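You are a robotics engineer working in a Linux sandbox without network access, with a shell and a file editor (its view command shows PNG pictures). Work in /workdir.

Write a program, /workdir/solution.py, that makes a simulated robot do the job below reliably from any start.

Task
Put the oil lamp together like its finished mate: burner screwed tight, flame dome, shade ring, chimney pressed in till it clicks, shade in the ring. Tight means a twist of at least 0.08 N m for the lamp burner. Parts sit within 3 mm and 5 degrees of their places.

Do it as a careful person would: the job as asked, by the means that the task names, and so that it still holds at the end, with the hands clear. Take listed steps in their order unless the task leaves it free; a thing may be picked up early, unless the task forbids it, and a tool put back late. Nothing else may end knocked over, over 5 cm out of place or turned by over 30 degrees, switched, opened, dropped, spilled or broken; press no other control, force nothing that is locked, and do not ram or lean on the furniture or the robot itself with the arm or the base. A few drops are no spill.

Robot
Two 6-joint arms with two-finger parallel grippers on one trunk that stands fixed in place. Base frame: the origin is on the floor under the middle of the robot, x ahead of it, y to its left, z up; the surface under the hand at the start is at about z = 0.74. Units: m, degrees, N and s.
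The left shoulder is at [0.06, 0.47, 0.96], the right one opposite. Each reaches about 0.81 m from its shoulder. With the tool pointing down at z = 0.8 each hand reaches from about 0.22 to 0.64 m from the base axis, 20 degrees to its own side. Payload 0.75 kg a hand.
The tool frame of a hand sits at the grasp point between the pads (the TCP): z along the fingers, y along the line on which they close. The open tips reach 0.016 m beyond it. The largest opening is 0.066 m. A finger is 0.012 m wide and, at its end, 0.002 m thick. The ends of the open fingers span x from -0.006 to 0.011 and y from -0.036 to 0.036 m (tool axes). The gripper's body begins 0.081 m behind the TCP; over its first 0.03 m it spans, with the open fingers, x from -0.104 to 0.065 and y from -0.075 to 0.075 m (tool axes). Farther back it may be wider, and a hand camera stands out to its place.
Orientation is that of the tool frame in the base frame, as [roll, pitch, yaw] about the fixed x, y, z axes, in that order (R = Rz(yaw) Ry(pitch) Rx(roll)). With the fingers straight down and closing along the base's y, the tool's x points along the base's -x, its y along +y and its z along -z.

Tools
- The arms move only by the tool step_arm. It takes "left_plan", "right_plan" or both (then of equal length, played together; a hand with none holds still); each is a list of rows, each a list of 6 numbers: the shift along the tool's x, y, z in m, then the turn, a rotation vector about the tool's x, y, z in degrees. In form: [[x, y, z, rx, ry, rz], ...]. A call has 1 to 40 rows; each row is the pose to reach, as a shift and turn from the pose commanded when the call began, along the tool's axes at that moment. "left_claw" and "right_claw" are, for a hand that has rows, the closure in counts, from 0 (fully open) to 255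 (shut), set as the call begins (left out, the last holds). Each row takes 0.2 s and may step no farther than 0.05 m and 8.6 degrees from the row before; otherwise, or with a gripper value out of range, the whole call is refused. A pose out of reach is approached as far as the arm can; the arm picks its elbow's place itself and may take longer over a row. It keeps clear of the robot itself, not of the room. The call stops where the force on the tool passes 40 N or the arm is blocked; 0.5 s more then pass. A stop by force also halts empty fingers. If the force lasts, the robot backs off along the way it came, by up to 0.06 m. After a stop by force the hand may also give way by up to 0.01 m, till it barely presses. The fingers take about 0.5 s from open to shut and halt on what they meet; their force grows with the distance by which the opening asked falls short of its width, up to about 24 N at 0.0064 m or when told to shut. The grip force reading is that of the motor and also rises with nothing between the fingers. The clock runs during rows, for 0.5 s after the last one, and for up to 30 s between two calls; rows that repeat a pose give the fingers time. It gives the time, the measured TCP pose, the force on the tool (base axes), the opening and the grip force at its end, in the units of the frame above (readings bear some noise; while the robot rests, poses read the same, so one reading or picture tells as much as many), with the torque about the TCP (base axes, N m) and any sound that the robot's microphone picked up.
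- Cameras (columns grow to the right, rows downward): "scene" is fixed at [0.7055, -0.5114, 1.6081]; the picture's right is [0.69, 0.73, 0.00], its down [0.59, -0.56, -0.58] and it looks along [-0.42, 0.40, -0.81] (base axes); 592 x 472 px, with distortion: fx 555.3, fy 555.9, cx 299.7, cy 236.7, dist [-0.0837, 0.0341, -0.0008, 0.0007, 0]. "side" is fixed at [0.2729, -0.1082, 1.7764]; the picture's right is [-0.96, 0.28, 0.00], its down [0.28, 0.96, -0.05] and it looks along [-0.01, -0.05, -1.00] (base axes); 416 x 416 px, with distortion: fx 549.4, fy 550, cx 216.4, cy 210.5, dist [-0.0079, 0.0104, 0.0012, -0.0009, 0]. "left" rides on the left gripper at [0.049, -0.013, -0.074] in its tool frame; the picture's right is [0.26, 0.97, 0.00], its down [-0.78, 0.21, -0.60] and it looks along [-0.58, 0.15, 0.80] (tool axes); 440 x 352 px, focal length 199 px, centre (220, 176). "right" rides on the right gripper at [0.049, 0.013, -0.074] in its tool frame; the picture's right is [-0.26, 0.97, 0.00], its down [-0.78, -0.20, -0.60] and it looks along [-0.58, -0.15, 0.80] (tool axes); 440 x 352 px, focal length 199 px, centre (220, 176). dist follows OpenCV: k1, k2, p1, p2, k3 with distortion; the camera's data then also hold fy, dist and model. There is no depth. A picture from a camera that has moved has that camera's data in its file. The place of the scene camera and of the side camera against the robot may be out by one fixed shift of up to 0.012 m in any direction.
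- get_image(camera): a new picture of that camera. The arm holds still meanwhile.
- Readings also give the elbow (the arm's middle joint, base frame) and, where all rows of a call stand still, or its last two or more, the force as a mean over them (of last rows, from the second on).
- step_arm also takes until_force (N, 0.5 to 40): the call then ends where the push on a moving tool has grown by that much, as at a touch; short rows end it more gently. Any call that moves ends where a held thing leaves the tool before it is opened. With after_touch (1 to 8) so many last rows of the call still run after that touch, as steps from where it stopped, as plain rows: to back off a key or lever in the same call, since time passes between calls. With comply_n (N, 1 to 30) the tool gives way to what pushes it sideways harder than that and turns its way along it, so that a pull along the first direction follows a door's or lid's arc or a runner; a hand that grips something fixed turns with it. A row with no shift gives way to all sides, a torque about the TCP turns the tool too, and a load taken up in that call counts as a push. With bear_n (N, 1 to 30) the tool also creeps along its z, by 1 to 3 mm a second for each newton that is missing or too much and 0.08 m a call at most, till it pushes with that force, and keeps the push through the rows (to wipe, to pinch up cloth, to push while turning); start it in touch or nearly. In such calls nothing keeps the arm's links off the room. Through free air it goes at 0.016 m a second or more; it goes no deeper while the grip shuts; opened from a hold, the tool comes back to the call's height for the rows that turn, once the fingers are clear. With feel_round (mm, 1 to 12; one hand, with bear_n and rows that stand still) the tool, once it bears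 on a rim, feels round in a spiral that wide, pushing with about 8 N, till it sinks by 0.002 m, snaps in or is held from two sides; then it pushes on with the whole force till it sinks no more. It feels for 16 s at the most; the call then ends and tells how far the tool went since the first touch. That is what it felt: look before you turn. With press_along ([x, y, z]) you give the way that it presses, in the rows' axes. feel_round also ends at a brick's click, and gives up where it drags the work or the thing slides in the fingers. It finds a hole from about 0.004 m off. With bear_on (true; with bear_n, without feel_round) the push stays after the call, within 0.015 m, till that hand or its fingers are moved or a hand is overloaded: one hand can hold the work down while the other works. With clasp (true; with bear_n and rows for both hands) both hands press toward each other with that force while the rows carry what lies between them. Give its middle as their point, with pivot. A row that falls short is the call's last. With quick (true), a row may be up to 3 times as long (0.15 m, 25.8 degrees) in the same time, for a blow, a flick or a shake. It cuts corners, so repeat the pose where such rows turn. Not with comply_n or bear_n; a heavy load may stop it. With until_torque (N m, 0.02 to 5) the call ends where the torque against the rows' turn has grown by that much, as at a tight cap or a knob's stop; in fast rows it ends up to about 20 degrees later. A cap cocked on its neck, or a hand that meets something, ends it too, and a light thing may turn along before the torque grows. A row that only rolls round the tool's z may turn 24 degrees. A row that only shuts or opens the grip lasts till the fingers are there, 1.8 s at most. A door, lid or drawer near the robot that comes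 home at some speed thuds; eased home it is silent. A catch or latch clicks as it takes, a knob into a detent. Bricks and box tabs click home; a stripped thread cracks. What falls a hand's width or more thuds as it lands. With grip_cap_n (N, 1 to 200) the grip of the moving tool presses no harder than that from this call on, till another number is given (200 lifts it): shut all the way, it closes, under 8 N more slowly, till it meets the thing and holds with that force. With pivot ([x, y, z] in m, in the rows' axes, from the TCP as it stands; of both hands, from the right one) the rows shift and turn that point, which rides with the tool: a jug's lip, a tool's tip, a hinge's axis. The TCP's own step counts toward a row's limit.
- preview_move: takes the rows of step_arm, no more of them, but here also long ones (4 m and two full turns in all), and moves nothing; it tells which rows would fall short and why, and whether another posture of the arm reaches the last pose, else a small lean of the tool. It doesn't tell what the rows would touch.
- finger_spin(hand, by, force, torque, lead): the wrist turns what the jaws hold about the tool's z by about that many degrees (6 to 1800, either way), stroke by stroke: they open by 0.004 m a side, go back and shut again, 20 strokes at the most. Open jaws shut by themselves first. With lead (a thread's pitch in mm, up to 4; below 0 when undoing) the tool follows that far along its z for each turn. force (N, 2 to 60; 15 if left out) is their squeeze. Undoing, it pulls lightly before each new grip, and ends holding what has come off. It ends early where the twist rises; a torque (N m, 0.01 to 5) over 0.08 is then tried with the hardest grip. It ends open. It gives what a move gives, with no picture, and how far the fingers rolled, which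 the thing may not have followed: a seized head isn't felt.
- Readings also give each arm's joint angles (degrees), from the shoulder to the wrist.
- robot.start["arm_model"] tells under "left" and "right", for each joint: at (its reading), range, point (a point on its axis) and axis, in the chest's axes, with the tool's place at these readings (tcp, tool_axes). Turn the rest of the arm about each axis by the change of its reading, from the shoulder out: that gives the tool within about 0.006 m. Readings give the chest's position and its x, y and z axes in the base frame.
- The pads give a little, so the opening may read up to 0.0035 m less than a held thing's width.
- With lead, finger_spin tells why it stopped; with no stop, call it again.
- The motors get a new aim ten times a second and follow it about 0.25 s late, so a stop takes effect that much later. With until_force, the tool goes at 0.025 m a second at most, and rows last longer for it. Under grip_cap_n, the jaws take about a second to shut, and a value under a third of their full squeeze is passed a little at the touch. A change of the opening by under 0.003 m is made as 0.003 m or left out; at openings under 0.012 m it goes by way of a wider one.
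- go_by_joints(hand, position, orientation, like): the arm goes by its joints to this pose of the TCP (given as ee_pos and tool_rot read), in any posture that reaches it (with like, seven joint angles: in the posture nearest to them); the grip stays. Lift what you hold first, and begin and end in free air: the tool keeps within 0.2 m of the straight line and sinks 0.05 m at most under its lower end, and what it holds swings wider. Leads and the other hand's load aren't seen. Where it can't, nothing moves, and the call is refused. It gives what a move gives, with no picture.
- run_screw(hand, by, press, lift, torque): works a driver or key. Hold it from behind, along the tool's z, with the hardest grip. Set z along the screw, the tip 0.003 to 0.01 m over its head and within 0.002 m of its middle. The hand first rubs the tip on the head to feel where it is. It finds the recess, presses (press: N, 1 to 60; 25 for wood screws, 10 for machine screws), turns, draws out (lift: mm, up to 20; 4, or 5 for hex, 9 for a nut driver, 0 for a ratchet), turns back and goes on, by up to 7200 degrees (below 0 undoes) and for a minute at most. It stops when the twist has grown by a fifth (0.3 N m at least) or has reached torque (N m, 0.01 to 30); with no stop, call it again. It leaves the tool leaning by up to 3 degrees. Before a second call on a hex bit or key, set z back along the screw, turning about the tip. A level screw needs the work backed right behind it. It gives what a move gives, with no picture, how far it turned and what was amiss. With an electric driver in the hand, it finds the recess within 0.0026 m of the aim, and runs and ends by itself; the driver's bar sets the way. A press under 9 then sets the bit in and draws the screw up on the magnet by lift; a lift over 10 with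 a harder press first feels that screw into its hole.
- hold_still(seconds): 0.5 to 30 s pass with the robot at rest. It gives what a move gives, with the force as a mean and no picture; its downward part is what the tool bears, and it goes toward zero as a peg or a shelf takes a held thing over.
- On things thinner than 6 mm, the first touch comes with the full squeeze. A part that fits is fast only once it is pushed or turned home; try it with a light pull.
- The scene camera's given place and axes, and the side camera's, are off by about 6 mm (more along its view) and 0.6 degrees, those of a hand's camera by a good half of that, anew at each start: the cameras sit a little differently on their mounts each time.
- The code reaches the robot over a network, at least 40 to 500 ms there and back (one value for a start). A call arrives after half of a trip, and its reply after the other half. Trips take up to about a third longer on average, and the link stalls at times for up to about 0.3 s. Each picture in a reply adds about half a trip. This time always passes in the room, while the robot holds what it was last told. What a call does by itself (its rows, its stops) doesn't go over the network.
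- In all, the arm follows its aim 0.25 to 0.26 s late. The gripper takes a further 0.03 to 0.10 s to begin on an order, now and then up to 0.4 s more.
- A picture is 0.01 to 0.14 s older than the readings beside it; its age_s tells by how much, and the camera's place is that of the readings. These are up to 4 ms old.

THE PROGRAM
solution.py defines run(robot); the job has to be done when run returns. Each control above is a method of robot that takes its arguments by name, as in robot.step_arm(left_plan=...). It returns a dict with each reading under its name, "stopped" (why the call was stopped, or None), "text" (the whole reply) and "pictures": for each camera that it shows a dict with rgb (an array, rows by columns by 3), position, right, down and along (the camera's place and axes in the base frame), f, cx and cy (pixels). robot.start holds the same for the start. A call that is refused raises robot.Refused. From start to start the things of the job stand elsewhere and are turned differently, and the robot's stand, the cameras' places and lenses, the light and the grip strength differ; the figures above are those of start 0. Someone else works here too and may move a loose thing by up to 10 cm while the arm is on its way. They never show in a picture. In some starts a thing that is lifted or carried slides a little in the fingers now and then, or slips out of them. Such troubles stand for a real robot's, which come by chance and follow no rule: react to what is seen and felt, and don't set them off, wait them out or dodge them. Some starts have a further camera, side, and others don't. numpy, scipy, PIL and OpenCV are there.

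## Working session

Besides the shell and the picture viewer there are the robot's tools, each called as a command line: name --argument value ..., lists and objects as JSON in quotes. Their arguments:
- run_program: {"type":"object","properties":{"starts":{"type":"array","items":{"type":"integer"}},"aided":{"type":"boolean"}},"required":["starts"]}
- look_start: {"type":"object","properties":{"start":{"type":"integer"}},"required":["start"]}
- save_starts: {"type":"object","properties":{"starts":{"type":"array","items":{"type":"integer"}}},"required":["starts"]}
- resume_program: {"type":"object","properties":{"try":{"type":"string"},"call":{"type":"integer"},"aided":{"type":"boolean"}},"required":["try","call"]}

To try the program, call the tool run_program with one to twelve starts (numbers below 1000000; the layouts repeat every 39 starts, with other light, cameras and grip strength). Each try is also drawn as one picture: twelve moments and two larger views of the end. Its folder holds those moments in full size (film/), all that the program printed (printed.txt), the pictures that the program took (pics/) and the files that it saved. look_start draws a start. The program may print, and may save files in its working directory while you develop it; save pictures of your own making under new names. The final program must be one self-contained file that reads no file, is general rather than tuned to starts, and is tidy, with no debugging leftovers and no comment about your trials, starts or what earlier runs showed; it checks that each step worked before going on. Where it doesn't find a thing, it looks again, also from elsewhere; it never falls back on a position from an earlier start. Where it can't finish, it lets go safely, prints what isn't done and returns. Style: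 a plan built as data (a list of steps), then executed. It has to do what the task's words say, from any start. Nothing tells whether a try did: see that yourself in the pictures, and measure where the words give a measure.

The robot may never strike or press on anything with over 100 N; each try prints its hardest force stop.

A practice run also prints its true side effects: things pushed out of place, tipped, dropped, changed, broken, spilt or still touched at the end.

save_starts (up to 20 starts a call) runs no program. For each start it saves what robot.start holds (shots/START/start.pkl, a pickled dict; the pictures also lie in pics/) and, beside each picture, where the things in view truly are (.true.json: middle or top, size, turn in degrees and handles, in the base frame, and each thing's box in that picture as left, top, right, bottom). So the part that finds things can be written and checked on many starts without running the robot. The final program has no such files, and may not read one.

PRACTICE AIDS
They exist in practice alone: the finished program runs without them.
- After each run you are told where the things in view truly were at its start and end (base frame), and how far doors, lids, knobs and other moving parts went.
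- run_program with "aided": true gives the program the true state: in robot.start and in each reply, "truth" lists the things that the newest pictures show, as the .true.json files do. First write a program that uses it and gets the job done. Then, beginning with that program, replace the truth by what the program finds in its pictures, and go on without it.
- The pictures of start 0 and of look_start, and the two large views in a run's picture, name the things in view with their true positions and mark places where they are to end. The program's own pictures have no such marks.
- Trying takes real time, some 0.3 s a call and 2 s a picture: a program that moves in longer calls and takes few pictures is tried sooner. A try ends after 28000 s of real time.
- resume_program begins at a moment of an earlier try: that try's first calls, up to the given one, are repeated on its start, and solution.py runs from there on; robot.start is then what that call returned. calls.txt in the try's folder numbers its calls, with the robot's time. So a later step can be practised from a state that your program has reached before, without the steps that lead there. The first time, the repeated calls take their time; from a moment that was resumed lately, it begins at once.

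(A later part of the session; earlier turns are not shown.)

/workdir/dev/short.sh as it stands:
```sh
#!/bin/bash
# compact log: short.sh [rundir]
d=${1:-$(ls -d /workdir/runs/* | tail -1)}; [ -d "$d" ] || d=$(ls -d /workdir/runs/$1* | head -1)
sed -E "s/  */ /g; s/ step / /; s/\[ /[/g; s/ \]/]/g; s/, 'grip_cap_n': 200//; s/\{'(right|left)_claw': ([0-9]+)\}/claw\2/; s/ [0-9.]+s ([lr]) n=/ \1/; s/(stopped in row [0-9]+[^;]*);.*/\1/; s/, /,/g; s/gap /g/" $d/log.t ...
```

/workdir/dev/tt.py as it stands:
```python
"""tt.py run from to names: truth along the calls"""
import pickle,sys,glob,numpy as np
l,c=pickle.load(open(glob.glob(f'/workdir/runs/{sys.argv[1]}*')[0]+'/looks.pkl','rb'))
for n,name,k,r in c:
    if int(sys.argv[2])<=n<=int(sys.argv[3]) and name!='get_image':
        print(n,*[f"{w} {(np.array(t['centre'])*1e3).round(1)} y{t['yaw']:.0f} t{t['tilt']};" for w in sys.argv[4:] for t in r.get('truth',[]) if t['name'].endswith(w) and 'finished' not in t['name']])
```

```bash
cd /workdir/dev; ./short.sh 026 | cut -c1-250 | sed -n '/align right chimney/,$p'; python3 tt.py 026 198 260 chimney "lamp shade" font | uniq -f1
```

```text
>> align right chimney 0.033
#206 r7 [298.6 -115.1 991.5] g25.6 F [0.3,1.5,4.7] [-0.26,0.08,0.01]
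 settle [-0.07 -0.32 -0.18] [0.02 0.04 0.16] q [55. 7. 96. 2. 67. -6.]
#207 look right fo:0.92/0.3/0 ri:0.76/0.6/1 sh:0.96/0.5/0 ch:0.90/0.7/1 | err fo[-5.8 -0.6 0.] ri[-6.3 -0.9 -0.6]t0.2/0 sh[-5.7 -0.3 0.5] ch[-6.1 0. -0.9]t0.2/1
>> align right chimney 0.018
#208 r5 [299.7 -115.5 976.8] g25.6 F [1.0,1.7,4.4] [-0.25,0.09,0.03]
#209 r4 [298.1 -114.8 976.1] g25.6 F [-0.3,-0.3,2.4] [-0.01,-0.07,0.01]
#210 r4 [298.6 -114. 974.9] g25.6 F [-1.7,-0.6,2.4] [-0.21,0.12,0.0]
#211 r4 [298.5 -114.5 974.4] g25.6 F [1.0,3.9,2.6] [0.08,-0.05,-0.02]
#212 r5 [299.4 -114.7 976.1] g25.6 F [1.0,1.9,3.8] [-0.24,0.1,-0.03]
 settle [0.29 -0.33 -0.39] [-0.14 -0.04 -0.06] q [56. 8. 98. 1. 64. -6.]
#213 look right fo:0.92/0.3/0 ri:0.75/0.6/1 sh:1.00/0.5/0 ch:0.88/0.7/1 | err fo[-5.8 -0.6 0.] ri[-6.3 -0.9 -0.6]t0.3/0 sh[-5.7 -0.3 0.5] ch[-5.4 -0.8 -0.3]t0.1/1
MARK offered chimney 213
#214 r7 [300. -114. 958.8] g25.6 F [0.7,1.6,9.1] [-0.35,0.19,0.08]
 misfit [-0.98 -0.9 0.32] 0.2
#215 r5 [298.9 -115.6 958.4] g25.6 F [-0.9,-0.5,9.6] [0.19,-0.14,0.0]
 press 5 moved [0.16 -0.03 0.04 -0.31 0.42 0.2] lag [0.12 -0.23 -0.43 0.12 -0.15 0.04]
#216 r5 [298.1 -116.1 957.9] g25.6 F [2.4,5.6,15.6] [0.22,-0.03,0.01]
 press 9 moved [0.13 0.02 0.06 -0.28 0.26 0.1] lag [0.09 -0.56 -0.74 0.35 -0.53 -0.06]
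#217 r5 [297.7 -116.9 957.7] g25.6 F [3.4,6.4,19.3] [0.12,-0.09,0.02] heard: snap
 press 13 moved [0.12 -0.08 0.05 -0.4 0.11 0.27] lag [0.09 -1.02 -1.07 0.38 -0.9 0.12]
>> leave right chimney font
#218 r5 [297.6 -117.2 957.9] g25.6 F [2.1,2.7,7.1] [-0.15,0.12,0.09]
 press 0 moved [-0. -0. -0.02 -0.01 0.12 0.] lag [-0.04 0.26 -0.07 0.06 -0.12 -0.17]
#219 r3 claw62 [297.4 -117.8 956.9] g49.6 F [0.3,0.0,3.0] [0.15,-0.11,0.0]
#220 r7 [295.9 -119.1 990.3] g49.6 F [-0.2,0.0,-5.4] [0.22,-0.06,-0.01]
#221 look right fo:0.56/0.6/5 ri:0.77/0.7/13 sh:0.95/0.6/1 ch:0.96/1.0/5 | err fo[-4.6 -0.1 0.] ri[-5.1 -0.5 -0.6]t0.4/0 sh[-5.6 -0.3 0.5] ch[-5.7 -0.7 0.1]t0.1/0
MARK chimney 221
STEP set the shade in the ring
>> pick shade ('right',0.15,20,[25.0,20.0,101.0,-5.0,40.0,12.0])
#222 r3 claw0 [295.9 -119.1 991.7] g65.6 F [0.1,-1.1,-5.5] [0.19,-0.14,-0.03]
#223 r16 [505.1 -275. 885.] g65.6 F [2.1,0.5,3.0] [-0.05,0.19,-0.02]
#224 look right sh:0.96/0.8/1 | err sh[-5.5 -0.2 0.5]
#225 r8 [505.5 -273.4 835.8] g65.6 F [0.5,-0.3,3.7] [-0.06,0.24,-0.02]
 settle [-0.59 1.02 0.17] [0.22 0.18 -0.09] q [25. 25. 104. -5. 32. 13.]
#226 look right sh:0.87/0.9/0 | err sh[-5.5 -0.2 0.5]
#227 r6 [506.1 -272.9 820.7] g65.6 F [2.0,2.1,4.4] [-0.05,0.25,-0.04]
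#228 r4 [504.1 -275.4 818.2] g65.6 F [3.0,0.4,1.9] [0.15,-0.12,-0.03]
#229 r5 [504.1 -275. 818.4] g65.6 F [0.4,0.0,3.2] [-0.05,0.23,-0.06]
#230 r5 [504.5 -274.5 818.6] g65.6 F [0.7,1.5,2.8] [-0.18,0.16,0.0]
#231 r4 [504.8 -274.2 818.3] g65.6 F [-4.5,-0.7,2.2] [-0.07,0.09,0.03]
#232 r5 [505.3 -273.7 819.1] g65.6 F [0.3,-1.2,1.9] [0.2,-0.22,-0.08]
 settle [-0.44 0.37 -0.64] [0.05 -0.02 0.21] q [25. 27. 104. -6. 29. 13.]
#233 look right sh:0.76/0.9/0 | err sh[-5.5 -0.2 0.5]
#234 r3 claw255 [505.6 -274.8 819.] g48.5 F [2.4,1.0,2.1] [0.08,0.06,0.0]
#235 look right sh:0.79/0.7/0 | err sh[-6.4 -0.6 -0.3]t0.1/0
#236 r8 [502.7 -275.9 853.9] g48.5 F [1.7,0.1,-8.1] [0.07,-0.25,0.03]
#237 look right sh:0.79/0.7/1 | err sh[-5.3 -0.3 0.8]t0.6/0
#238 r19 [296.8 -116.8 1078.8] g47.9 F [-2.8,-5.5,-2.5] [-0.13,0.22,0.03]
#239 look right sh:0.80/0.7/2 ma:0.87/0.3/1 | err sh[-6.4 -1.3 0.5]t0.6/1
>> align right shade 0.124
#240 r7 [298.5 -116.9 1053.9] g47.9 F [5.1,9.4,3.3] [-0.24,0.05,0.0]
 settle [-0.32 0.09 0.85] [-0.09 0.05 -0.1] q [56. -1. 95. 1. 66. -3.]
#241 look right sh:0.81/0.7/0 ma:0.80/0.4/0 | err sh[-6.6 -1.1 0.7]t0.3/0
#242 look scene ms:0.74/0.9/1 ma:0.87/0.8/2 sh:0.90/0.8/2 fo:0.96/0.9/0 ri:0.77/0.8/1 bu:0.77/0.5/0 ch:0.91/0.5/0 | err fo[-4.8 -0.3 0.] ri[-5.2 -0.7 -0.6]t0.5/0 sh[-6. -0.9 0.2]t0.6/0 bu[-4.6 -0.1 1.1]t1.3/0 ch[-5.6 -0.9 -0.]t0.1/0
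#243 look side ms:0.97/0.9/1 ma:0.93/0.7/0 ri:0.79/0.2/0 | err ri[-5.1 -0.8 -0.6]t0.5/0
>> align right shade 0.016
#244 r12 [299.4 -118.3 947.4] g47.9 F [-0.5,1.3,3.2] [-0.23,0.1,0.05]
#245 r2 [299.5 -118.3 946.3] g47.9 F [0.8,1.8,3.2] [-0.22,0.1,0.03]
 settle [0.2 -0.42 0.87] [-0.1 0.08 -0.07] q [55. 4. 111. 1. 45. -3.]
#246 look right sh:0.77/0.5/1 ch:0.79/0.5/1 | err sh[-5.3 -1.2 -0.2]t0.3/0 ch[-5.5 -1.1 0.1]t0.3/0
MARK offered shade 246
>> sink right shade 0
#247 r7 [300. -117.9 929.3] g47.9 F [1.3,-0.4,11.3] [-0.56,0.15,-0.06]
 misfit [-1.14 -1.65 -0.12] 0.6
>> leave right shade font
#248 r5 [300. -118. 929.4] g47.9 F [1.5,2.5,5.7] [0.01,-0.24,-0.04]
 press 0 moved [-0. -0.01 0. 0.05 0.01 -0.06] lag [-0.03 0.38 -0.01 0.17 -0.26 -0.23]
#249 r3 claw0 [300. -118. 929.5] g65.8 F [0.0,-0.6,-0.2] [0.1,-0.06,-0.03]
#250 r9 [298.5 -119.4 991.8] g65.8 F [0.7,0.1,-6.2] [0.24,-0.07,-0.06]
#251 look right sh:0.82/0.6/2 ch:0.51/0.6/1 | err sh[-5.7 -1.7 -1.2]t4.0/0 ch[-5. -0.3 0.]t0.2/0
PRINT Trouble when I came to set the shade in the ring: the shade does not sit right.
>> recover
#252 r3 claw1 [298.5 -119.1 992.5] g65.8 F [1.1,0.7,-5.8] [0.25,-0.09,-0.07]
#253 r8 [297.3 -120.4 1040.1] g65.8 F [0.8,1.0,-5.1] [0.24,-0.1,0.01]
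#254 look right sh:0.97/0.5/14 ms:0.92/0.2/0 ma:0.88/0.5/0 ch!:0.31/0.6/-1 | err sh[-5. -1. -1.4]t2.4/0
MARK shade 254
STEP clear the hands and check the lamp
#255 r19 [223.4 -466.2 1024.9] g65.8 F [6.8,-0.8,3.8] [0.01,-0.24,-0.02]
MARK None 255
PRINT The lamp is put together.
real 201 cpu 12
198 chimney [ 351. -269.  794.] y-39 t0; lamp shade [ 508. -273.  774.] y86 t0; font [ 302. -118.  788.] y29 t0;
200 chimney [ 352. -268.  794.] y-40 t1; lamp shade [ 508. -273.  774.] y86 t0; font [ 302. -118.  788.] y29 t0;
202 chimney [ 350. -269.  832.] y-40 t1; lamp shade [ 508. -273.  774.] y86 t0; font [ 302. -118.  788.] y29 t0;
204 chimney [ 300. -120.  969.] y-9 t1; lamp shade [ 508. -273.  774.] y86 t0; font [ 302. -118.  788.] y29 t0;
206 chimney [ 301. -119.  942.] y-11 t1; lamp shade [ 508. -273.  774.] y86 t0; font [ 302. -118.  788.] y29 t0;
208 chimney [ 302. -119.  927.] y-11 t1; lamp shade [ 508. -273.  774.] y86 t0; font [ 302. -118.  788.] y29 t0;
209 chimney [ 301. -118.  926.] y-11 t1; lamp shade [ 508. -273.  774.] y86 t0; font [ 302. -118.  788.] y29 t0;
210 chimney [ 301. -118.  925.] y-11 t1; lamp shade [ 508. -273.  774.] y86 t0; font [ 302. -118.  788.] y29 t0;
212 chimney [ 302. -118.  927.] y-11 t1; lamp shade [ 508. -273.  774.] y86 t0; font [ 302. -118.  788.] y29 t0;
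214 chimney [ 302. -118.  909.] y-11 t0; lamp shade [ 508. -273.  774.] y86 t0; font [ 302. -118.  788.] y29 t0;
215 chimney [ 302. -119.  909.] y-12 t1; lamp shade [ 508. -273.  774.] y86 t0; font [ 302. -118.  788.] y29 t0;
216 chimney [ 301. -119.  909.] y-12 t2; lamp shade [ 508. -273.  774.] y86 t0; font [ 302. -118.  788.] y29 t0;
217 chimney [ 301. -120.  909.] y-12 t1; lamp shade [ 508. -273.  774.] y86 t0; font [ 302. -119.  789.] y29 t1;
218 chimney [ 301. -121.  909.] y-12 t1; lamp shade [ 508. -273.  774.] y86 t0; font [ 302. -119.  789.] y29 t1;
219 chimney [ 302. -118.  908.] y-12 t0; lamp shade [ 508. -273.  774.] y86 t0; font [ 302. -118.  788.] y29 t0;
234 chimney [ 302. -118.  908.] y-12 t0; lamp shade [ 509. -273.  775.] y86 t0; font [ 302. -118.  788.] y29 t0;
236 chimney [ 302. -118.  908.] y-12 t0; lamp shade [ 505. -275.  809.] y86 t0; font [ 302. -118.  788.] y29 t0;
238 chimney [ 302. -118.  908.] y-12 t0; lamp shade [ 302. -118. 1034.] y132 t1; font [ 302. -118.  788.] y29 t0;
240 chimney [ 302. -118.  908.] y-12 t0; lamp shade [ 304. -117. 1009.] y132 t0; font [ 302. -118.  788.] y29 t0;
244 chimney [ 302. -118.  908.] y-12 t0; lamp shade [ 303. -117.  903.] y132 t0; font [ 302. -118.  788.] y29 t0;
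245 chimney [ 302. -118.  908.] y-12 t0; lamp shade [ 303. -117.  901.] y132 t0; font [ 302. -118.  788.] y29 t0;
247 chimney [ 302. -118.  908.] y-12 t0; lamp shade [ 304. -117.  884.] y132 t0; font [ 302. -118.  788.] y29 t0;
249 chimney [ 302. -118.  908.] y-12 t0; lamp shade [ 303. -117.  885.] y132 t0; font [ 302. -118.  788.] y29 t0;
```

View /workdir/runs/026_start2/film.png

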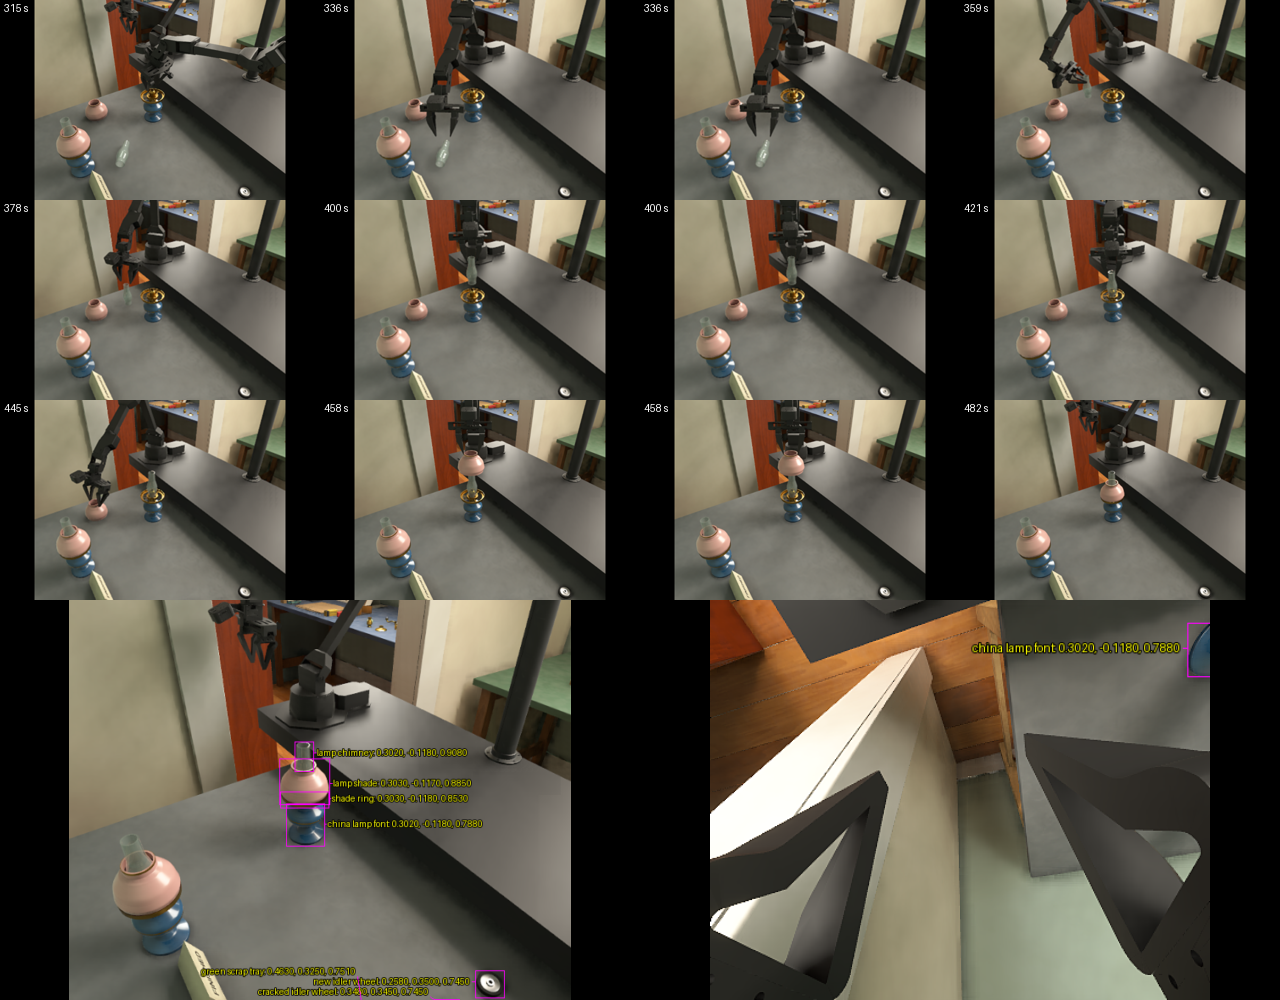

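```bash
cd /workdir; ls; wc -l src/* dev/*; cat src/s1_base.py
```

```text
dev
out
pics
runs
shots
solution.py
src
src_ctx2
start0
   159 src/s1_base.py
   299 src/s2_vision.py
   431 src/s3_world.py
   271 src/s4_arm.py
   202 src/s5_plan.py
   455 src/s6_job.py
    57 dev/ba.py
    33 dev/base0.py
    25 dev/cal0.py
    90 dev/cal1.py
     5 dev/e1.py
    21 dev/e2.py
    20 dev/e3.py
     5 dev/e4.py
    14 dev/e5.py
    25 dev/e6.py
    15 dev/err.py
    24 dev/err2.py
    22 dev/ex1.py
    31 dev/ex2.py
    41 dev/fing.py
    44 dev/fing2.py
    35 dev/fric.py
    12 dev/grid.py
    97 dev/harness.py
    23 dev/kin0.py
     3 dev/last.sh
     6 dev/ld.py
    54 dev/lib0.py
    28 dev/mchim.py
     9 dev/mk.py
    16 dev/mont.py
    15 dev/mring.py
    36 dev/rl.py
     4 dev/short.sh
    27 dev/stiff.py
    24 dev/t_glass.py
    20 dev/t_hand.py
    23 dev/t_hand2.py
    45 dev/t_plan.py
    19 dev/t_start.py
     7 dev/tr.py
     6 dev/tt.py
    88 dev/v0.py
    10 dev/viz.py
    10 dev/zo.py
  2906 total
"""Puts an oil lamp together: burner, flame dome, shade ring, chimney and shade.

The parts are solids of revolution whose outlines are fitted in the pictures. One Kalman filter
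holds their poses together with the errors of the arms and cameras, so that every picture also
calibrates the robot. PLAN, at the end of the file, lists the steps; run() works through it.
Lengths are in m and angles in degrees, but for twists (rad) and the drawn profiles (mm).
"""
import copy
import itertools
from contextlib import suppress
from dataclasses import dataclass, replace

import cv2
import numpy as np
from scipy.spatial.transform import Rotation

TABLE = 0.74
HANDS = ('left', 'right')
X, Y, Z = np.eye(3)
norm = np.linalg.norm


# ---------------------------------------------------------------- geometry

def unit(v):
    return v / np.maximum(norm(v, axis=-1, keepdims=True), 1e-12)


def ramp(x, low, high):
    return np.clip((x - low) / (high - low), 0, 1)


def spin(axis, degrees):
    return cv2.Rodrigues(axis * np.radians(degrees))[0]


def angle(a, b):
    return np.degrees(np.arccos(np.clip(unit(a) @ unit(b), -1, 1)))


def pose(place=(0, 0, 0), axes=None):
    frame = np.eye(4)
    frame[:3, 3] = place
    if axes is not None:
        frame[:3, :3] = axes
    return frame


def inverse(frame):
    return pose(-frame[:3, 3] @ frame[:3, :3], frame[:3, :3].T)


def carry(frame, points):
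    return np.asarray(points) @ frame[:3, :3].T + frame[:3, 3]


def shifted(frame, by):
    return pose(frame[:3, 3] + by, frame[:3, :3])


def nudged(frame, twist):
    """The frame shifted by twist[:3] and turned about its own origin by twist[3:]."""
    return pose(frame[:3, 3] + twist[:3], cv2.Rodrigues(twist[3:])[0] @ frame[:3, :3])


def change(a, b):
    """The twist that nudges frame a onto frame b."""
    turn = Rotation.from_matrix(b[:3, :3] @ a[:3, :3].T).as_rotvec()
    return np.concatenate([b[:3, 3] - a[:3, 3], turn])


def spread(mm, degrees):
    """The covariance of a twist with these standard deviations."""
    sigma = np.concatenate([np.ones(3) * mm / 1000, np.ones(3) * np.radians(degrees)])
    return np.diag(sigma ** 2)


# ---------------------------------------------------------------- the arms' build

SHOULDER = {'left': np.array([0.06, 0.47, 0.96]), 'right': np.array([0.06, -0.47, 0.96])}
MIRROR = {'left': -1, 'right': 1}
UPPER_ARM, FOREARM, WRIST_TO_TCP = np.array([0.05955, 0, 0.3]), 0.3, 0.1997
JOINT_LOW = np.array([-40, -95, 16, -165, -100, -168])
JOINT_HIGH = np.array([125, 66, 172, 165, 121, 168])
OPEN = 0.066
FINGERTIP = np.array([0.004, 0, 0.016])
# Cuts through a finger: z, least x, most x, outer face (mm from the pad).
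FINGER = np.array([[16, -0.8, 8.8, 2.7], [-20, -13.4, 16.3, 17.5], [-45, -20, 23, 29],
                   [-75, -20, 23, 28]]) / 1000


def chain(hand, q):
    """The elbow, the wrist and the tool's frame at joint angles q."""
    side = MIRROR[hand]
    axes = spin(Z, side * q[0]) @ spin(Y, q[1])
    elbow = SHOULDER[hand] + axes @ UPPER_ARM
    axes = axes @ spin(Y, q[2] - 90)
    wrist = elbow + axes[:, 0] * FOREARM
    axes = axes @ spin(X, side * q[3]) @ spin(Y, q[4]) @ spin(X, side * q[5]) @ spin(Y, 90)
    return elbow, wrist, pose(wrist + axes[:, 2] * WRIST_TO_TCP, axes)


def forward(hand, q):
    return chain(hand, q)[2]


def postures(hand, tool):
    """The joint angles, for both ways of the wrist, that put the tool at this frame."""
    side, upper = MIRROR[hand], norm(UPPER_ARM)
    wrist = tool[:3, 3] - tool[:3, 2] * WRIST_TO_TCP - SHOULDER[hand]
    far = norm(wrist)
    if not 0.05 < far < upper + FOREARM:
        return []
    swing, rise, crook, lean, bend = np.degrees([
        np.arctan2(wrist[1], wrist[0]), np.arcsin(wrist[2] / far),
        np.arctan2(UPPER_ARM[0], UPPER_ARM[2]),
        np.arccos((upper ** 2 + far ** 2 - FOREARM ** 2) / (2 * upper * far)),
        np.arccos((upper ** 2 + FOREARM ** 2 - far ** 2) / (2 * upper * FOREARM))])
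    q2, q3 = 90 - rise - lean - crook, 180 - bend + crook
    m = (spin(Z, swing) @ spin(Y, q2 + q3 - 90)).T @ tool[:3, :3] @ spin(Y, -90)
    found = []
    for way in (1, -1):
        q4, q5, q6 = np.degrees([np.arctan2(way * m[1, 0], -way * m[2, 0]),
                                 way * np.arccos(np.clip(m[0, 0], -1, 1)),
                                 np.arctan2(way * m[0, 1], way * m[0, 2])])
        found.append(np.array([side * swing, q2, q3, side * q4, q5, side * q6]))
    return found


def posture_near(hand, tool, near):
    found = [near + (q - near + 180) % 360 - 180 for q in postures(hand, tool)]
    return min(found, key=lambda q: norm(q - near), default=None)


def leeway(q):
    """How many degrees a posture keeps from the joints' ends and from a straight wrist."""
    return min((q - JOINT_LOW).min(), (JOINT_HIGH - q).min(), abs(q[4]) - 14)


def box_points(x, y, z, step=0.016):
    ticks = [np.linspace(a, b, int((b - a) / step) + 2) for a, b in (x, y, z)]
    points = np.stack(np.meshgrid(*ticks), -1).reshape(-1, 3)
    return points[((points == points.min(0)) | (points == points.max(0))).any(1)]


GRIPPER_BOXES = [((-0.03, 0.035), (-0.075, 0.075), (-0.125, -0.078)),
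                 ((0.03, 0.085), (-0.036, 0.036), (-0.125, -0.06)),
                 ((-0.104, -0.03), (-0.03, 0.03), (-0.135, -0.085)),
                 ((-0.036, 0.036), (-0.036, 0.036), (-0.235, -0.125))]
GRIPPER = np.vstack([box_points(*box) for box in GRIPPER_BOXES])


def finger_cuts(gap, heights):
    """The corners of both fingers at these heights along the tool: [finger, cut, corner, xyz]."""
    low, high, outer = (np.interp(-heights, -FINGER[:, 0], FINGER[:, k]) for k in (1, 2, 3))
    corners = np.stack([np.stack([x, gap / 2 + y * outer, heights], -1)
                        for x in (low, high) for y in (0, 1)], 1)
    return np.stack([corners, corners * [1, -1, 1]])
```

```bash
cd /workdir; cat src/s6_job.py
```

```text
# ---------------------------------------------------------------- the job

LOOKOUTS = [PARKED + [turn, out, -out, 0, 0, 0] for turn, out in ((60, 10), (45, 35), (10, 30))]
PUSH = 0.005
SCREW_PUSH, TIGHT = 16, 0.1
OVER_WHEEL = 0.0145
TRIES = 7


class Job:
    """The skills of which the plan is made."""

    def __init__(self, robot):
        self.arms = Arms(robot)
        self.world = self.arms.world
        self.planner = Planner(self.world)
        self.views, self.clicked = [], False

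    # Looking.

    def look(self, *cameras):
        """Takes new pictures; returns the things seen in them, and those that weren't where they should be."""
        world, seen, missed, self.views = self.world, set(), set(), []
        for name, body in world.bodies.items():
            world.loosen(name, spread(0.3, 0.5) if body.parent in HANDS else 0 if body.parent else NUDGE / 900)
        for camera in cameras:
            self.views.append(self.arms.picture(camera))
            for name, found in world.observe(self.views[-1]).items():
                if found is not None:
                    (seen if found else missed).add(name)
        seen |= {world.bodies[name].parent for name in seen}
        return seen, missed - seen

    def watch(self, hand):
        """Looks from a hand, and seeks anew whatever has been moved; returns the things seen."""
        world, (seen, missed) = self.world, self.look(hand)
        views = self.views
        strays = {name for name in missed if world.bodies[name].parent is None} - {'mate'}
        if strays:
            strays -= self.look(*self.arms.cameras)[0]
            self.views = views + self.views
        for name in strays:
            world.lost.add(name)
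            if world.search(name, self.views) and world.track(views[0], name):
                seen.add(name)
            world.lost.discard(name)
        return seen

    def see(self, hand, name):
        if name not in self.watch(hand):
            if self.world.bodies[name].parent not in HANDS:
                self.world.lost.add(name)
            raise Trouble(f'the {name} is not where it was')

    def seek(self, name):
        """Looks for a thing in the latest pictures: on the table, and on the lamp if it was last there."""
        world = self.world
        near = (name in PARTS and name in world.bodies and 'font' in world.known()
                and norm((world.middle(name) - world.middle('font'))[:2]) < 0.06)
        return world.search(name, self.views) or near and world.search_lamp(name, self.views)

    def find(self, *names):
        """Seeks what is missing of these: with the fixed cameras, with the arms out of their way, from the hands."""
        arms, world = self.arms, self.world

        def missing():
            return [name for name in ('mate', 'shade', 'font', *PARTS[:-1]) if name not in world.known()]

        free = [hand for hand in HANDS if not arms.held(hand)]
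        stands = [(None, None)] + [(hand, q) for hand in free[::-1] for q in LOOKOUTS]
        for hand, q in stands:
            if not set(names) & set(missing()):
                break
            for other in free:
                arms.park(other) if other != hand else arms.travel(hand, q)
            self.look(*arms.cameras, *([hand] if hand else []))
            for name in missing():
                self.seek(name)
        return not set(names) & set(missing())

    def need(self, *names):
        if not self.find(*names):
            raise Trouble(f"could not find the {' or the '.join(set(names) - set(self.world.known()))}")

    # Taking and leaving.

    def approach(self, hand, posture):
        for other in HANDS:
            if other != hand:
                self.arms.park(other)
        self.arms.travel(hand, posture)

    def close_in(self, hand, name, grasp, rise, within, height):
        """Brings the open fingers to so far above a grasp, looking after each move."""
        world = self.world
        for _ in range(3):
            before = world.middle(name)
            self.arms.settle(hand, shifted(world.frame(name) @ grasp, Z * rise), FINGERTIP, within, height)
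            self.see(hand, name)
            if norm(world.middle(name) - before) > 0.012:
                raise Trouble(f'the {name} has been moved')
            off = carry(world.frame(name) @ grasp, FINGERTIP) + Z * rise - carry(world.frame(hand), FINGERTIP)
            if norm(off[:2]) < within + 0.0005 and abs(off[2]) < height + 0.0005:
                break

    def close(self, hand, name):
        """Shuts the fingers on a part, which centres it between them."""
        world = self.world
        self.arms.grip(hand, 0)
        held = world.within(name, hand)
        nearest = carry(held, Z * carry(inverse(held), FINGERTIP)[2])
        world.put(name, hand, shifted(held, -Y * nearest[1]), spread([1.5, 0.5, 1.5], [1.5, 3, 1.5]))
        self.arms.feel(hand)

    def pick(self, name, way):
        """Takes a part up; False if a first look calls for another way."""
        arms, world, hand = self.arms, self.world, way.hand
        arms.grip(hand, HOLDS[name].opening)
        self.approach(hand, way.posture)
        self.see(hand, name)
        if name in RODS and name not in world.turn_known and world.tilt(name) < 20:
            world.find_turn(self.views[0], name)
            return False
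        twist = change(way.frame, world.frame(name))
        if norm(twist[:3]) > 0.015 or norm(twist[3:]) > 0.15:
            return False
        top = carry(world.frame(name), SHAPES[name].points())[:, 2].max()
        above = top - carry(world.frame(name) @ way.grasp, FINGERTIP)[2] + 0.008
        self.close_in(hand, name, way.grasp, min(above, 0.045), 0.0015, 0.003)
        self.close_in(hand, name, way.grasp, 0, 0.001, 0.0012)
        on_table = world.bodies[name].parent is None
        self.close(hand, name)
        self.watch(hand)
        self.lift(hand, 0.04 if on_table else None)
        self.watch(hand)
        return True

    def bring(self, hand, name, frame):
        """Moves a held part straight to a frame, or against what is in its way."""
        tool = frame @ inverse(self.world.within(name, hand))
        return self.arms.follow(hand, self.arms.line(hand, tool, step=0.006))

    def leave(self, hand, name, parent, rise=None):
        """Opens the fingers, leaving their part on the table or on the lamp, and lifts them."""
        world = self.world
        self.press(hand, name, 0)
        if parent:
            world.mount(name)
        else:
            world.lay(name, world.frame(name), NUDGE / 2)
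        self.arms.grip(hand, HOLDS[name].opening)
        self.lift(hand, rise)

    def lift(self, hand, rise=None, least=0.025):
        """Lifts a hand straight up: by so much, or till it and its load are above the things next to them."""
        arms, world, tool = self.arms, self.world, self.world.frame(hand)
        if rise is None:
            low = carry(tool, np.vstack([FINGERTIP, *arms.load(hand)]))[:, 2].min()
            tops = [carry(world.frame(name), world.bodies[name].shape.points())[:, 2].max() for name in world.known()
                    if name != arms.held(hand) and norm((world.middle(name) - tool[:3, 3])[:2]) < 0.06]
            rise = max(max(tops, default=TABLE) + 0.012 - low, least)
        for share in (1, 0.75, 0.5, 0.25):
            goal = shifted(tool, Z * rise * share)
            q = posture_near(hand, goal, world.posture(hand))
            if q is not None and leeway(q) > -5:
                stop = arms.follow(hand, arms.line(hand, goal))
                if stop:
                    raise Trouble(f'the {hand} arm was stopped: {stop}')
                break

    def set_down(self, hand, name, shun=None):
        """Sets a held part down on a free place."""
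        world, planner = self.world, self.planner
        way = planner.onto_table(hand, name, world.within(hand, name), planner.places(hand, name, shun))
        if way.cost == np.inf:
            raise Trouble(f'there is no place for the {name}')
        self.approach(hand, way.posture)
        self.watch(hand)
        if clearance(carry(way.frame, SHAPES[name].points()), world.obstacles(name), 0) < 0.01:
            raise Trouble(f'the place for the {name} has been taken')
        self.arms.slide(hand, shifted(way.frame, Z * 0.012) @ inverse(world.within(name, hand)))
        self.watch(hand)
        self.bring(hand, name, shifted(way.frame, -Z * 0.003))
        self.leave(hand, name, None)
        self.see(hand, name)

    def move(self, name, shun=None):
        """Carries a part to a handier place."""
        for _ in range(4):
            way = self.planner.relay(name, shun)
            if way.cost == np.inf:
                break
            if self.pick(name, way):
                return self.set_down(way.hand, name, shun)
        raise Trouble(f'there is no way to move the {name}')

    def fetch(self, name):
        """Gets a part into a hand that can put it on the lamp, by way of other places if need be."""
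        world, planner = self.world, self.planner
        for _ in range(9):
            self.need('font', name)
            hand = world.bodies[name].parent
            if hand in HANDS:
                way = planner.onto_lamp(hand, name, world.within(hand, name), world.frame('font'))
                if way.cost < np.inf:
                    return way
                self.set_down(hand, name)
                continue
            way, straight = planner.route(name)
            if way.cost == np.inf:
                blocker = planner.blocker(name)
                if not blocker:
                    break
                self.move(blocker, world.middle(blocker))
            elif self.pick(name, way) and not straight:
                self.set_down(way.hand, name)
        raise Trouble(f'there is no way to take the {name}')

    # At the lamp.

    def aim(self, name, rise, aside=(0, 0)):
        """A held part's frame when it is upright so far above its seat."""
        part, seat = self.world.frame(name), self.world.frame('font') @ pose([*aside, SEAT[name] + rise])
        return pose(seat[:3, 3], cv2.Rodrigues(np.cross(part[:3, 2], seat[:3, 2]))[0] @ part[:3, :3])

    def misfit(self, name):
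        """How far a part is off the lamp's axis, above its seat, and askew."""
        frame = self.world.within(name, 'font')
        return norm(frame[:2, 3]), frame[2, 3] - SEAT[name], angle(frame[:3, 2], Z)

    def sits(self, name, slack):
        """Whether a part is on the lamp, straight and at most so far above its seat."""
        self.need('font', name)
        aside, rise, askew = self.misfit(name)
        return self.world.bodies[name].parent == 'font' and aside < 0.0025 and -0.003 < rise < slack and askew < 4

    def take_seated(self, name):
        """Takes hold of the burner where it sits in the font; returns the hand."""
        way = cheapest(self.planner.onto_lamp(hand, name, upright_grasp(name, 0, 0), self.world.frame('font'))
                       for hand in HANDS)
        if way.cost == np.inf:
            raise Trouble(f'there is no way to take the {name}')
        self.arms.grip(way.hand, OPEN)
        self.approach(way.hand, way.posture)
        self.regrip(way.hand)
        return way.hand

    def align(self, hand, name, rise):
        world = self.world
        for _ in range(4):
            before, held = world.middle('font'), world.within(name, hand)
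            self.arms.settle(hand, self.aim(name, rise) @ inverse(held), held[:3, 3])
            if 'font' not in self.watch(hand) and 'font' not in self.look(*self.arms.cameras)[0]:
                world.lost.add('font')
            if 'font' in world.lost or norm(world.middle('font') - before) > 0.012:
                raise Trouble('the font has been moved')
            if self.misfit(name)[0] < 0.001 and self.misfit(name)[2] < 2:
                break

    def offer(self, name):
        """Fetches a part and lines it up just above its seat; returns the hand."""
        way = self.fetch(name)
        self.approach(way.hand, way.posture)
        before = self.world.middle('font')
        self.watch(way.hand)
        if norm(self.world.middle('font') - before) > 0.025:
            raise Trouble('the font has been moved')
        for rise in HOLDS[name].rises:
            self.align(way.hand, name, rise)
        return way.hand

    def sink(self, hand, name, depth):
        """Lowers a held part with a light push, feeling round if it stays more than so far above its seat."""
        self.bring(hand, name, self.aim(name, depth - PUSH))
        for radius in (0.001, 0.002, 0.003):
            if self.misfit(name)[1] < depth + 0.002:
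                return
            back = inverse(self.world.within(name, hand))
            rise = self.misfit(name)[1] - PUSH
            ring = [self.aim(name, rise, spin(Z, turn)[:2, 0] * radius) @ back for turn in range(0, 361, 45)]
            self.arms.follow(hand, self.arms.line(hand, *ring))
            self.bring(hand, name, self.aim(name, max(depth, self.misfit(name)[1] - 0.004) - PUSH))
        if self.misfit(name)[1] > depth + 0.003:
            raise Trouble(f'the {name} does not go down onto its seat')

    def check_seat(self, hand, name):
        self.see(hand, name)
        if not self.sits(name, 0.0025):
            raise Trouble(f'the {name} does not sit right')

    def press(self, hand, name, force):
        return self.arms.press(hand, force, self.world.within(name, hand)[:3, 3])

    def twist(self, hand, name, degrees, **options):
        """Turns a held part clockwise about its own axis, keeping up the push."""
        arms, held = self.arms, self.world.within(name, hand)
        path = [arms.command[hand]]
        start = forward(hand, path[0]) @ held
        for turn in np.linspace(0, degrees, int(degrees / 7.8) + 2)[1:]:
            q = posture_near(hand, start @ pose(axes=spin(Z, -turn)) @ inverse(held), path[-1])
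            if q is None:
                raise Trouble('the turn leaves the reach of the arm')
            path.append(q)
        return arms.send(hand, path[1:], **options)

    def regrip(self, hand):
        """Lets go of the burner, winds the wrist back and takes it again."""
        arms, world = self.arms, self.world
        if arms.held(hand):
            self.leave(hand, 'burner', 'font', 0.03 - carry(world.within(hand, 'burner'), FINGERTIP)[2])
        world.put('burner', 'font', pose(Z * (SEAT['burner'] + 0.002)), spread([0.5, 0.5, 1.5], 1))
        arms.send(hand, np.linspace(arms.command[hand], [*arms.command[hand][:5], -155 * MIRROR[hand]], 16)[1:])
        self.see(hand, 'burner')
        grasp = upright_grasp('burner', 0, heading_of(world.within(hand, 'burner')[:3, 1]) - 90)
        arms.settle(hand, shifted(world.frame('burner') @ grasp, Z * OVER_WHEEL), FINGERTIP, 0.001, 0.0015)
        self.close(hand, 'burner')

    # The steps.

    def survey(self, _):
        for hand in HANDS:
            if not self.arms.in_step[hand]:
                self.arms.picture(hand)
                self.arms.jump(hand, PARKED)
        self.find('mate', 'font', *PARTS)
        self.need('font')

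    def place_font(self, name):
        self.need(name)
        if not self.planner.workable(self.world.frame(name)) or self.planner.crowded():
            self.move(name)

    def screw_in(self, name):
        arms, stops = self.arms, 0
        if self.sits(name, 0.006):
            hand = self.take_seated(name)
        else:
            hand = self.offer(name)
            self.sink(hand, name, 0.005)
        for _ in range(14):
            if MIRROR[hand] * arms.command[hand][5] > 60:
                self.regrip(hand)
            self.press(hand, name, SCREW_PUSH)
            stop = self.twist(hand, name, 135 - MIRROR[hand] * arms.command[hand][5], until_torque=TIGHT)
            stops = stops + 1 if stop and 'torque' in stop else 0
            if stops == 2:
                break
        self.leave(hand, name, 'font')
        self.check_seat(hand, name)
        if stops < 2:
            raise Trouble(f'the {name} does not get tight')

    def set_on(self, name):
        if not self.sits(name, 0.002):
            hand = self.offer(name)
            self.sink(hand, name, 0)
            self.leave(hand, name, 'font')
            self.check_seat(hand, name)

    def press_in(self, name):
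        arms, world = self.arms, self.world
        if not self.clicked:
            hand = self.offer(name)
            arms.sounds = ''
            self.bring(hand, name, self.aim(name, -0.001))
            for force in range(5, 37, 4):
                if arms.heard_click() or self.press(hand, name, force):
                    break
            self.clicked = arms.heard_click()
            if not self.clicked:
                raise Trouble(f'the {name} has not clicked')
            self.leave(hand, name, 'font')
            world.put(name, 'font', pose(Z * SEAT[name]), spread(0.7, 1))
            self.watch(hand)
        if not self.sits(name, 0.003):
            raise Trouble(f'the {name} does not sit right')

    def finish(self, _):
        for hand in HANDS:
            self.arms.park(hand)

    # When something goes wrong.

    def recover(self):
        """Keeps what is safely held, leaves what is on the lamp there, lifts the hands and seeks what was lost."""
        arms, world = self.arms, self.world
        for hand in HANDS:
            if arms.held(hand):
                with suppress(Trouble):
                    arms.grip(hand, 0)
            name = arms.held(hand)
            if name in PARTS and 'font' in world.known() and self.misfit(name)[0] < 0.006 and self.misfit(name)[1] < 0.006:
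                self.leave(hand, name, 'font')
            elif world.frame(hand)[2, 3] < TABLE + 0.26:
                if not name:
                    arms.grip(hand, max(world.gap[hand], 0.058))
                self.lift(hand, least=0.05)
            else:
                continue
            self.look(hand)
            for name in sorted(world.lost):
                self.seek(name)

    def attempt(self, step):
        """Does a step, and tries again after trouble; tells whether it is done."""
        for tries in range(TRIES):
            try:
                if tries:
                    self.recover()
                step.skill(self, step.part)
                return True
            except Trouble as trouble:
                print(f'Trouble when I came to {step.words}: {trouble}.')
        return False

    def give_up(self):
        """Puts down what is held and clears the hands."""
        with suppress(Trouble):
            self.recover()
        for hand in HANDS:
            with suppress(Trouble):
                if self.arms.held(hand):
                    self.set_down(hand, self.arms.held(hand))
                self.arms.park(hand)


@dataclass(frozen=True)
class Step:
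    words: str
    skill: callable
    part: str = None


PLAN = [
    Step('find the parts', Job.survey),
    Step('stand the font within reach', Job.place_font, 'font'),
    Step('screw the burner tight', Job.screw_in, 'burner'),
    Step('set the flame dome on the burner', Job.set_on, 'dome'),
    Step('set the shade ring on the burner', Job.set_on, 'ring'),
    Step('press the chimney in till it clicks', Job.press_in, 'chimney'),
    Step('set the shade in the ring', Job.set_on, 'shade'),
    Step('clear the hands and check the lamp', Job.finish),
]


def run(robot):
    job = Job(robot)
    for number, step in enumerate(PLAN):
        if not job.attempt(step):
            job.give_up()
            print('Not done: ' + '; '.join(left.words for left in PLAN[number:]) + '.')
            return
    print('The lamp is put together.')
```

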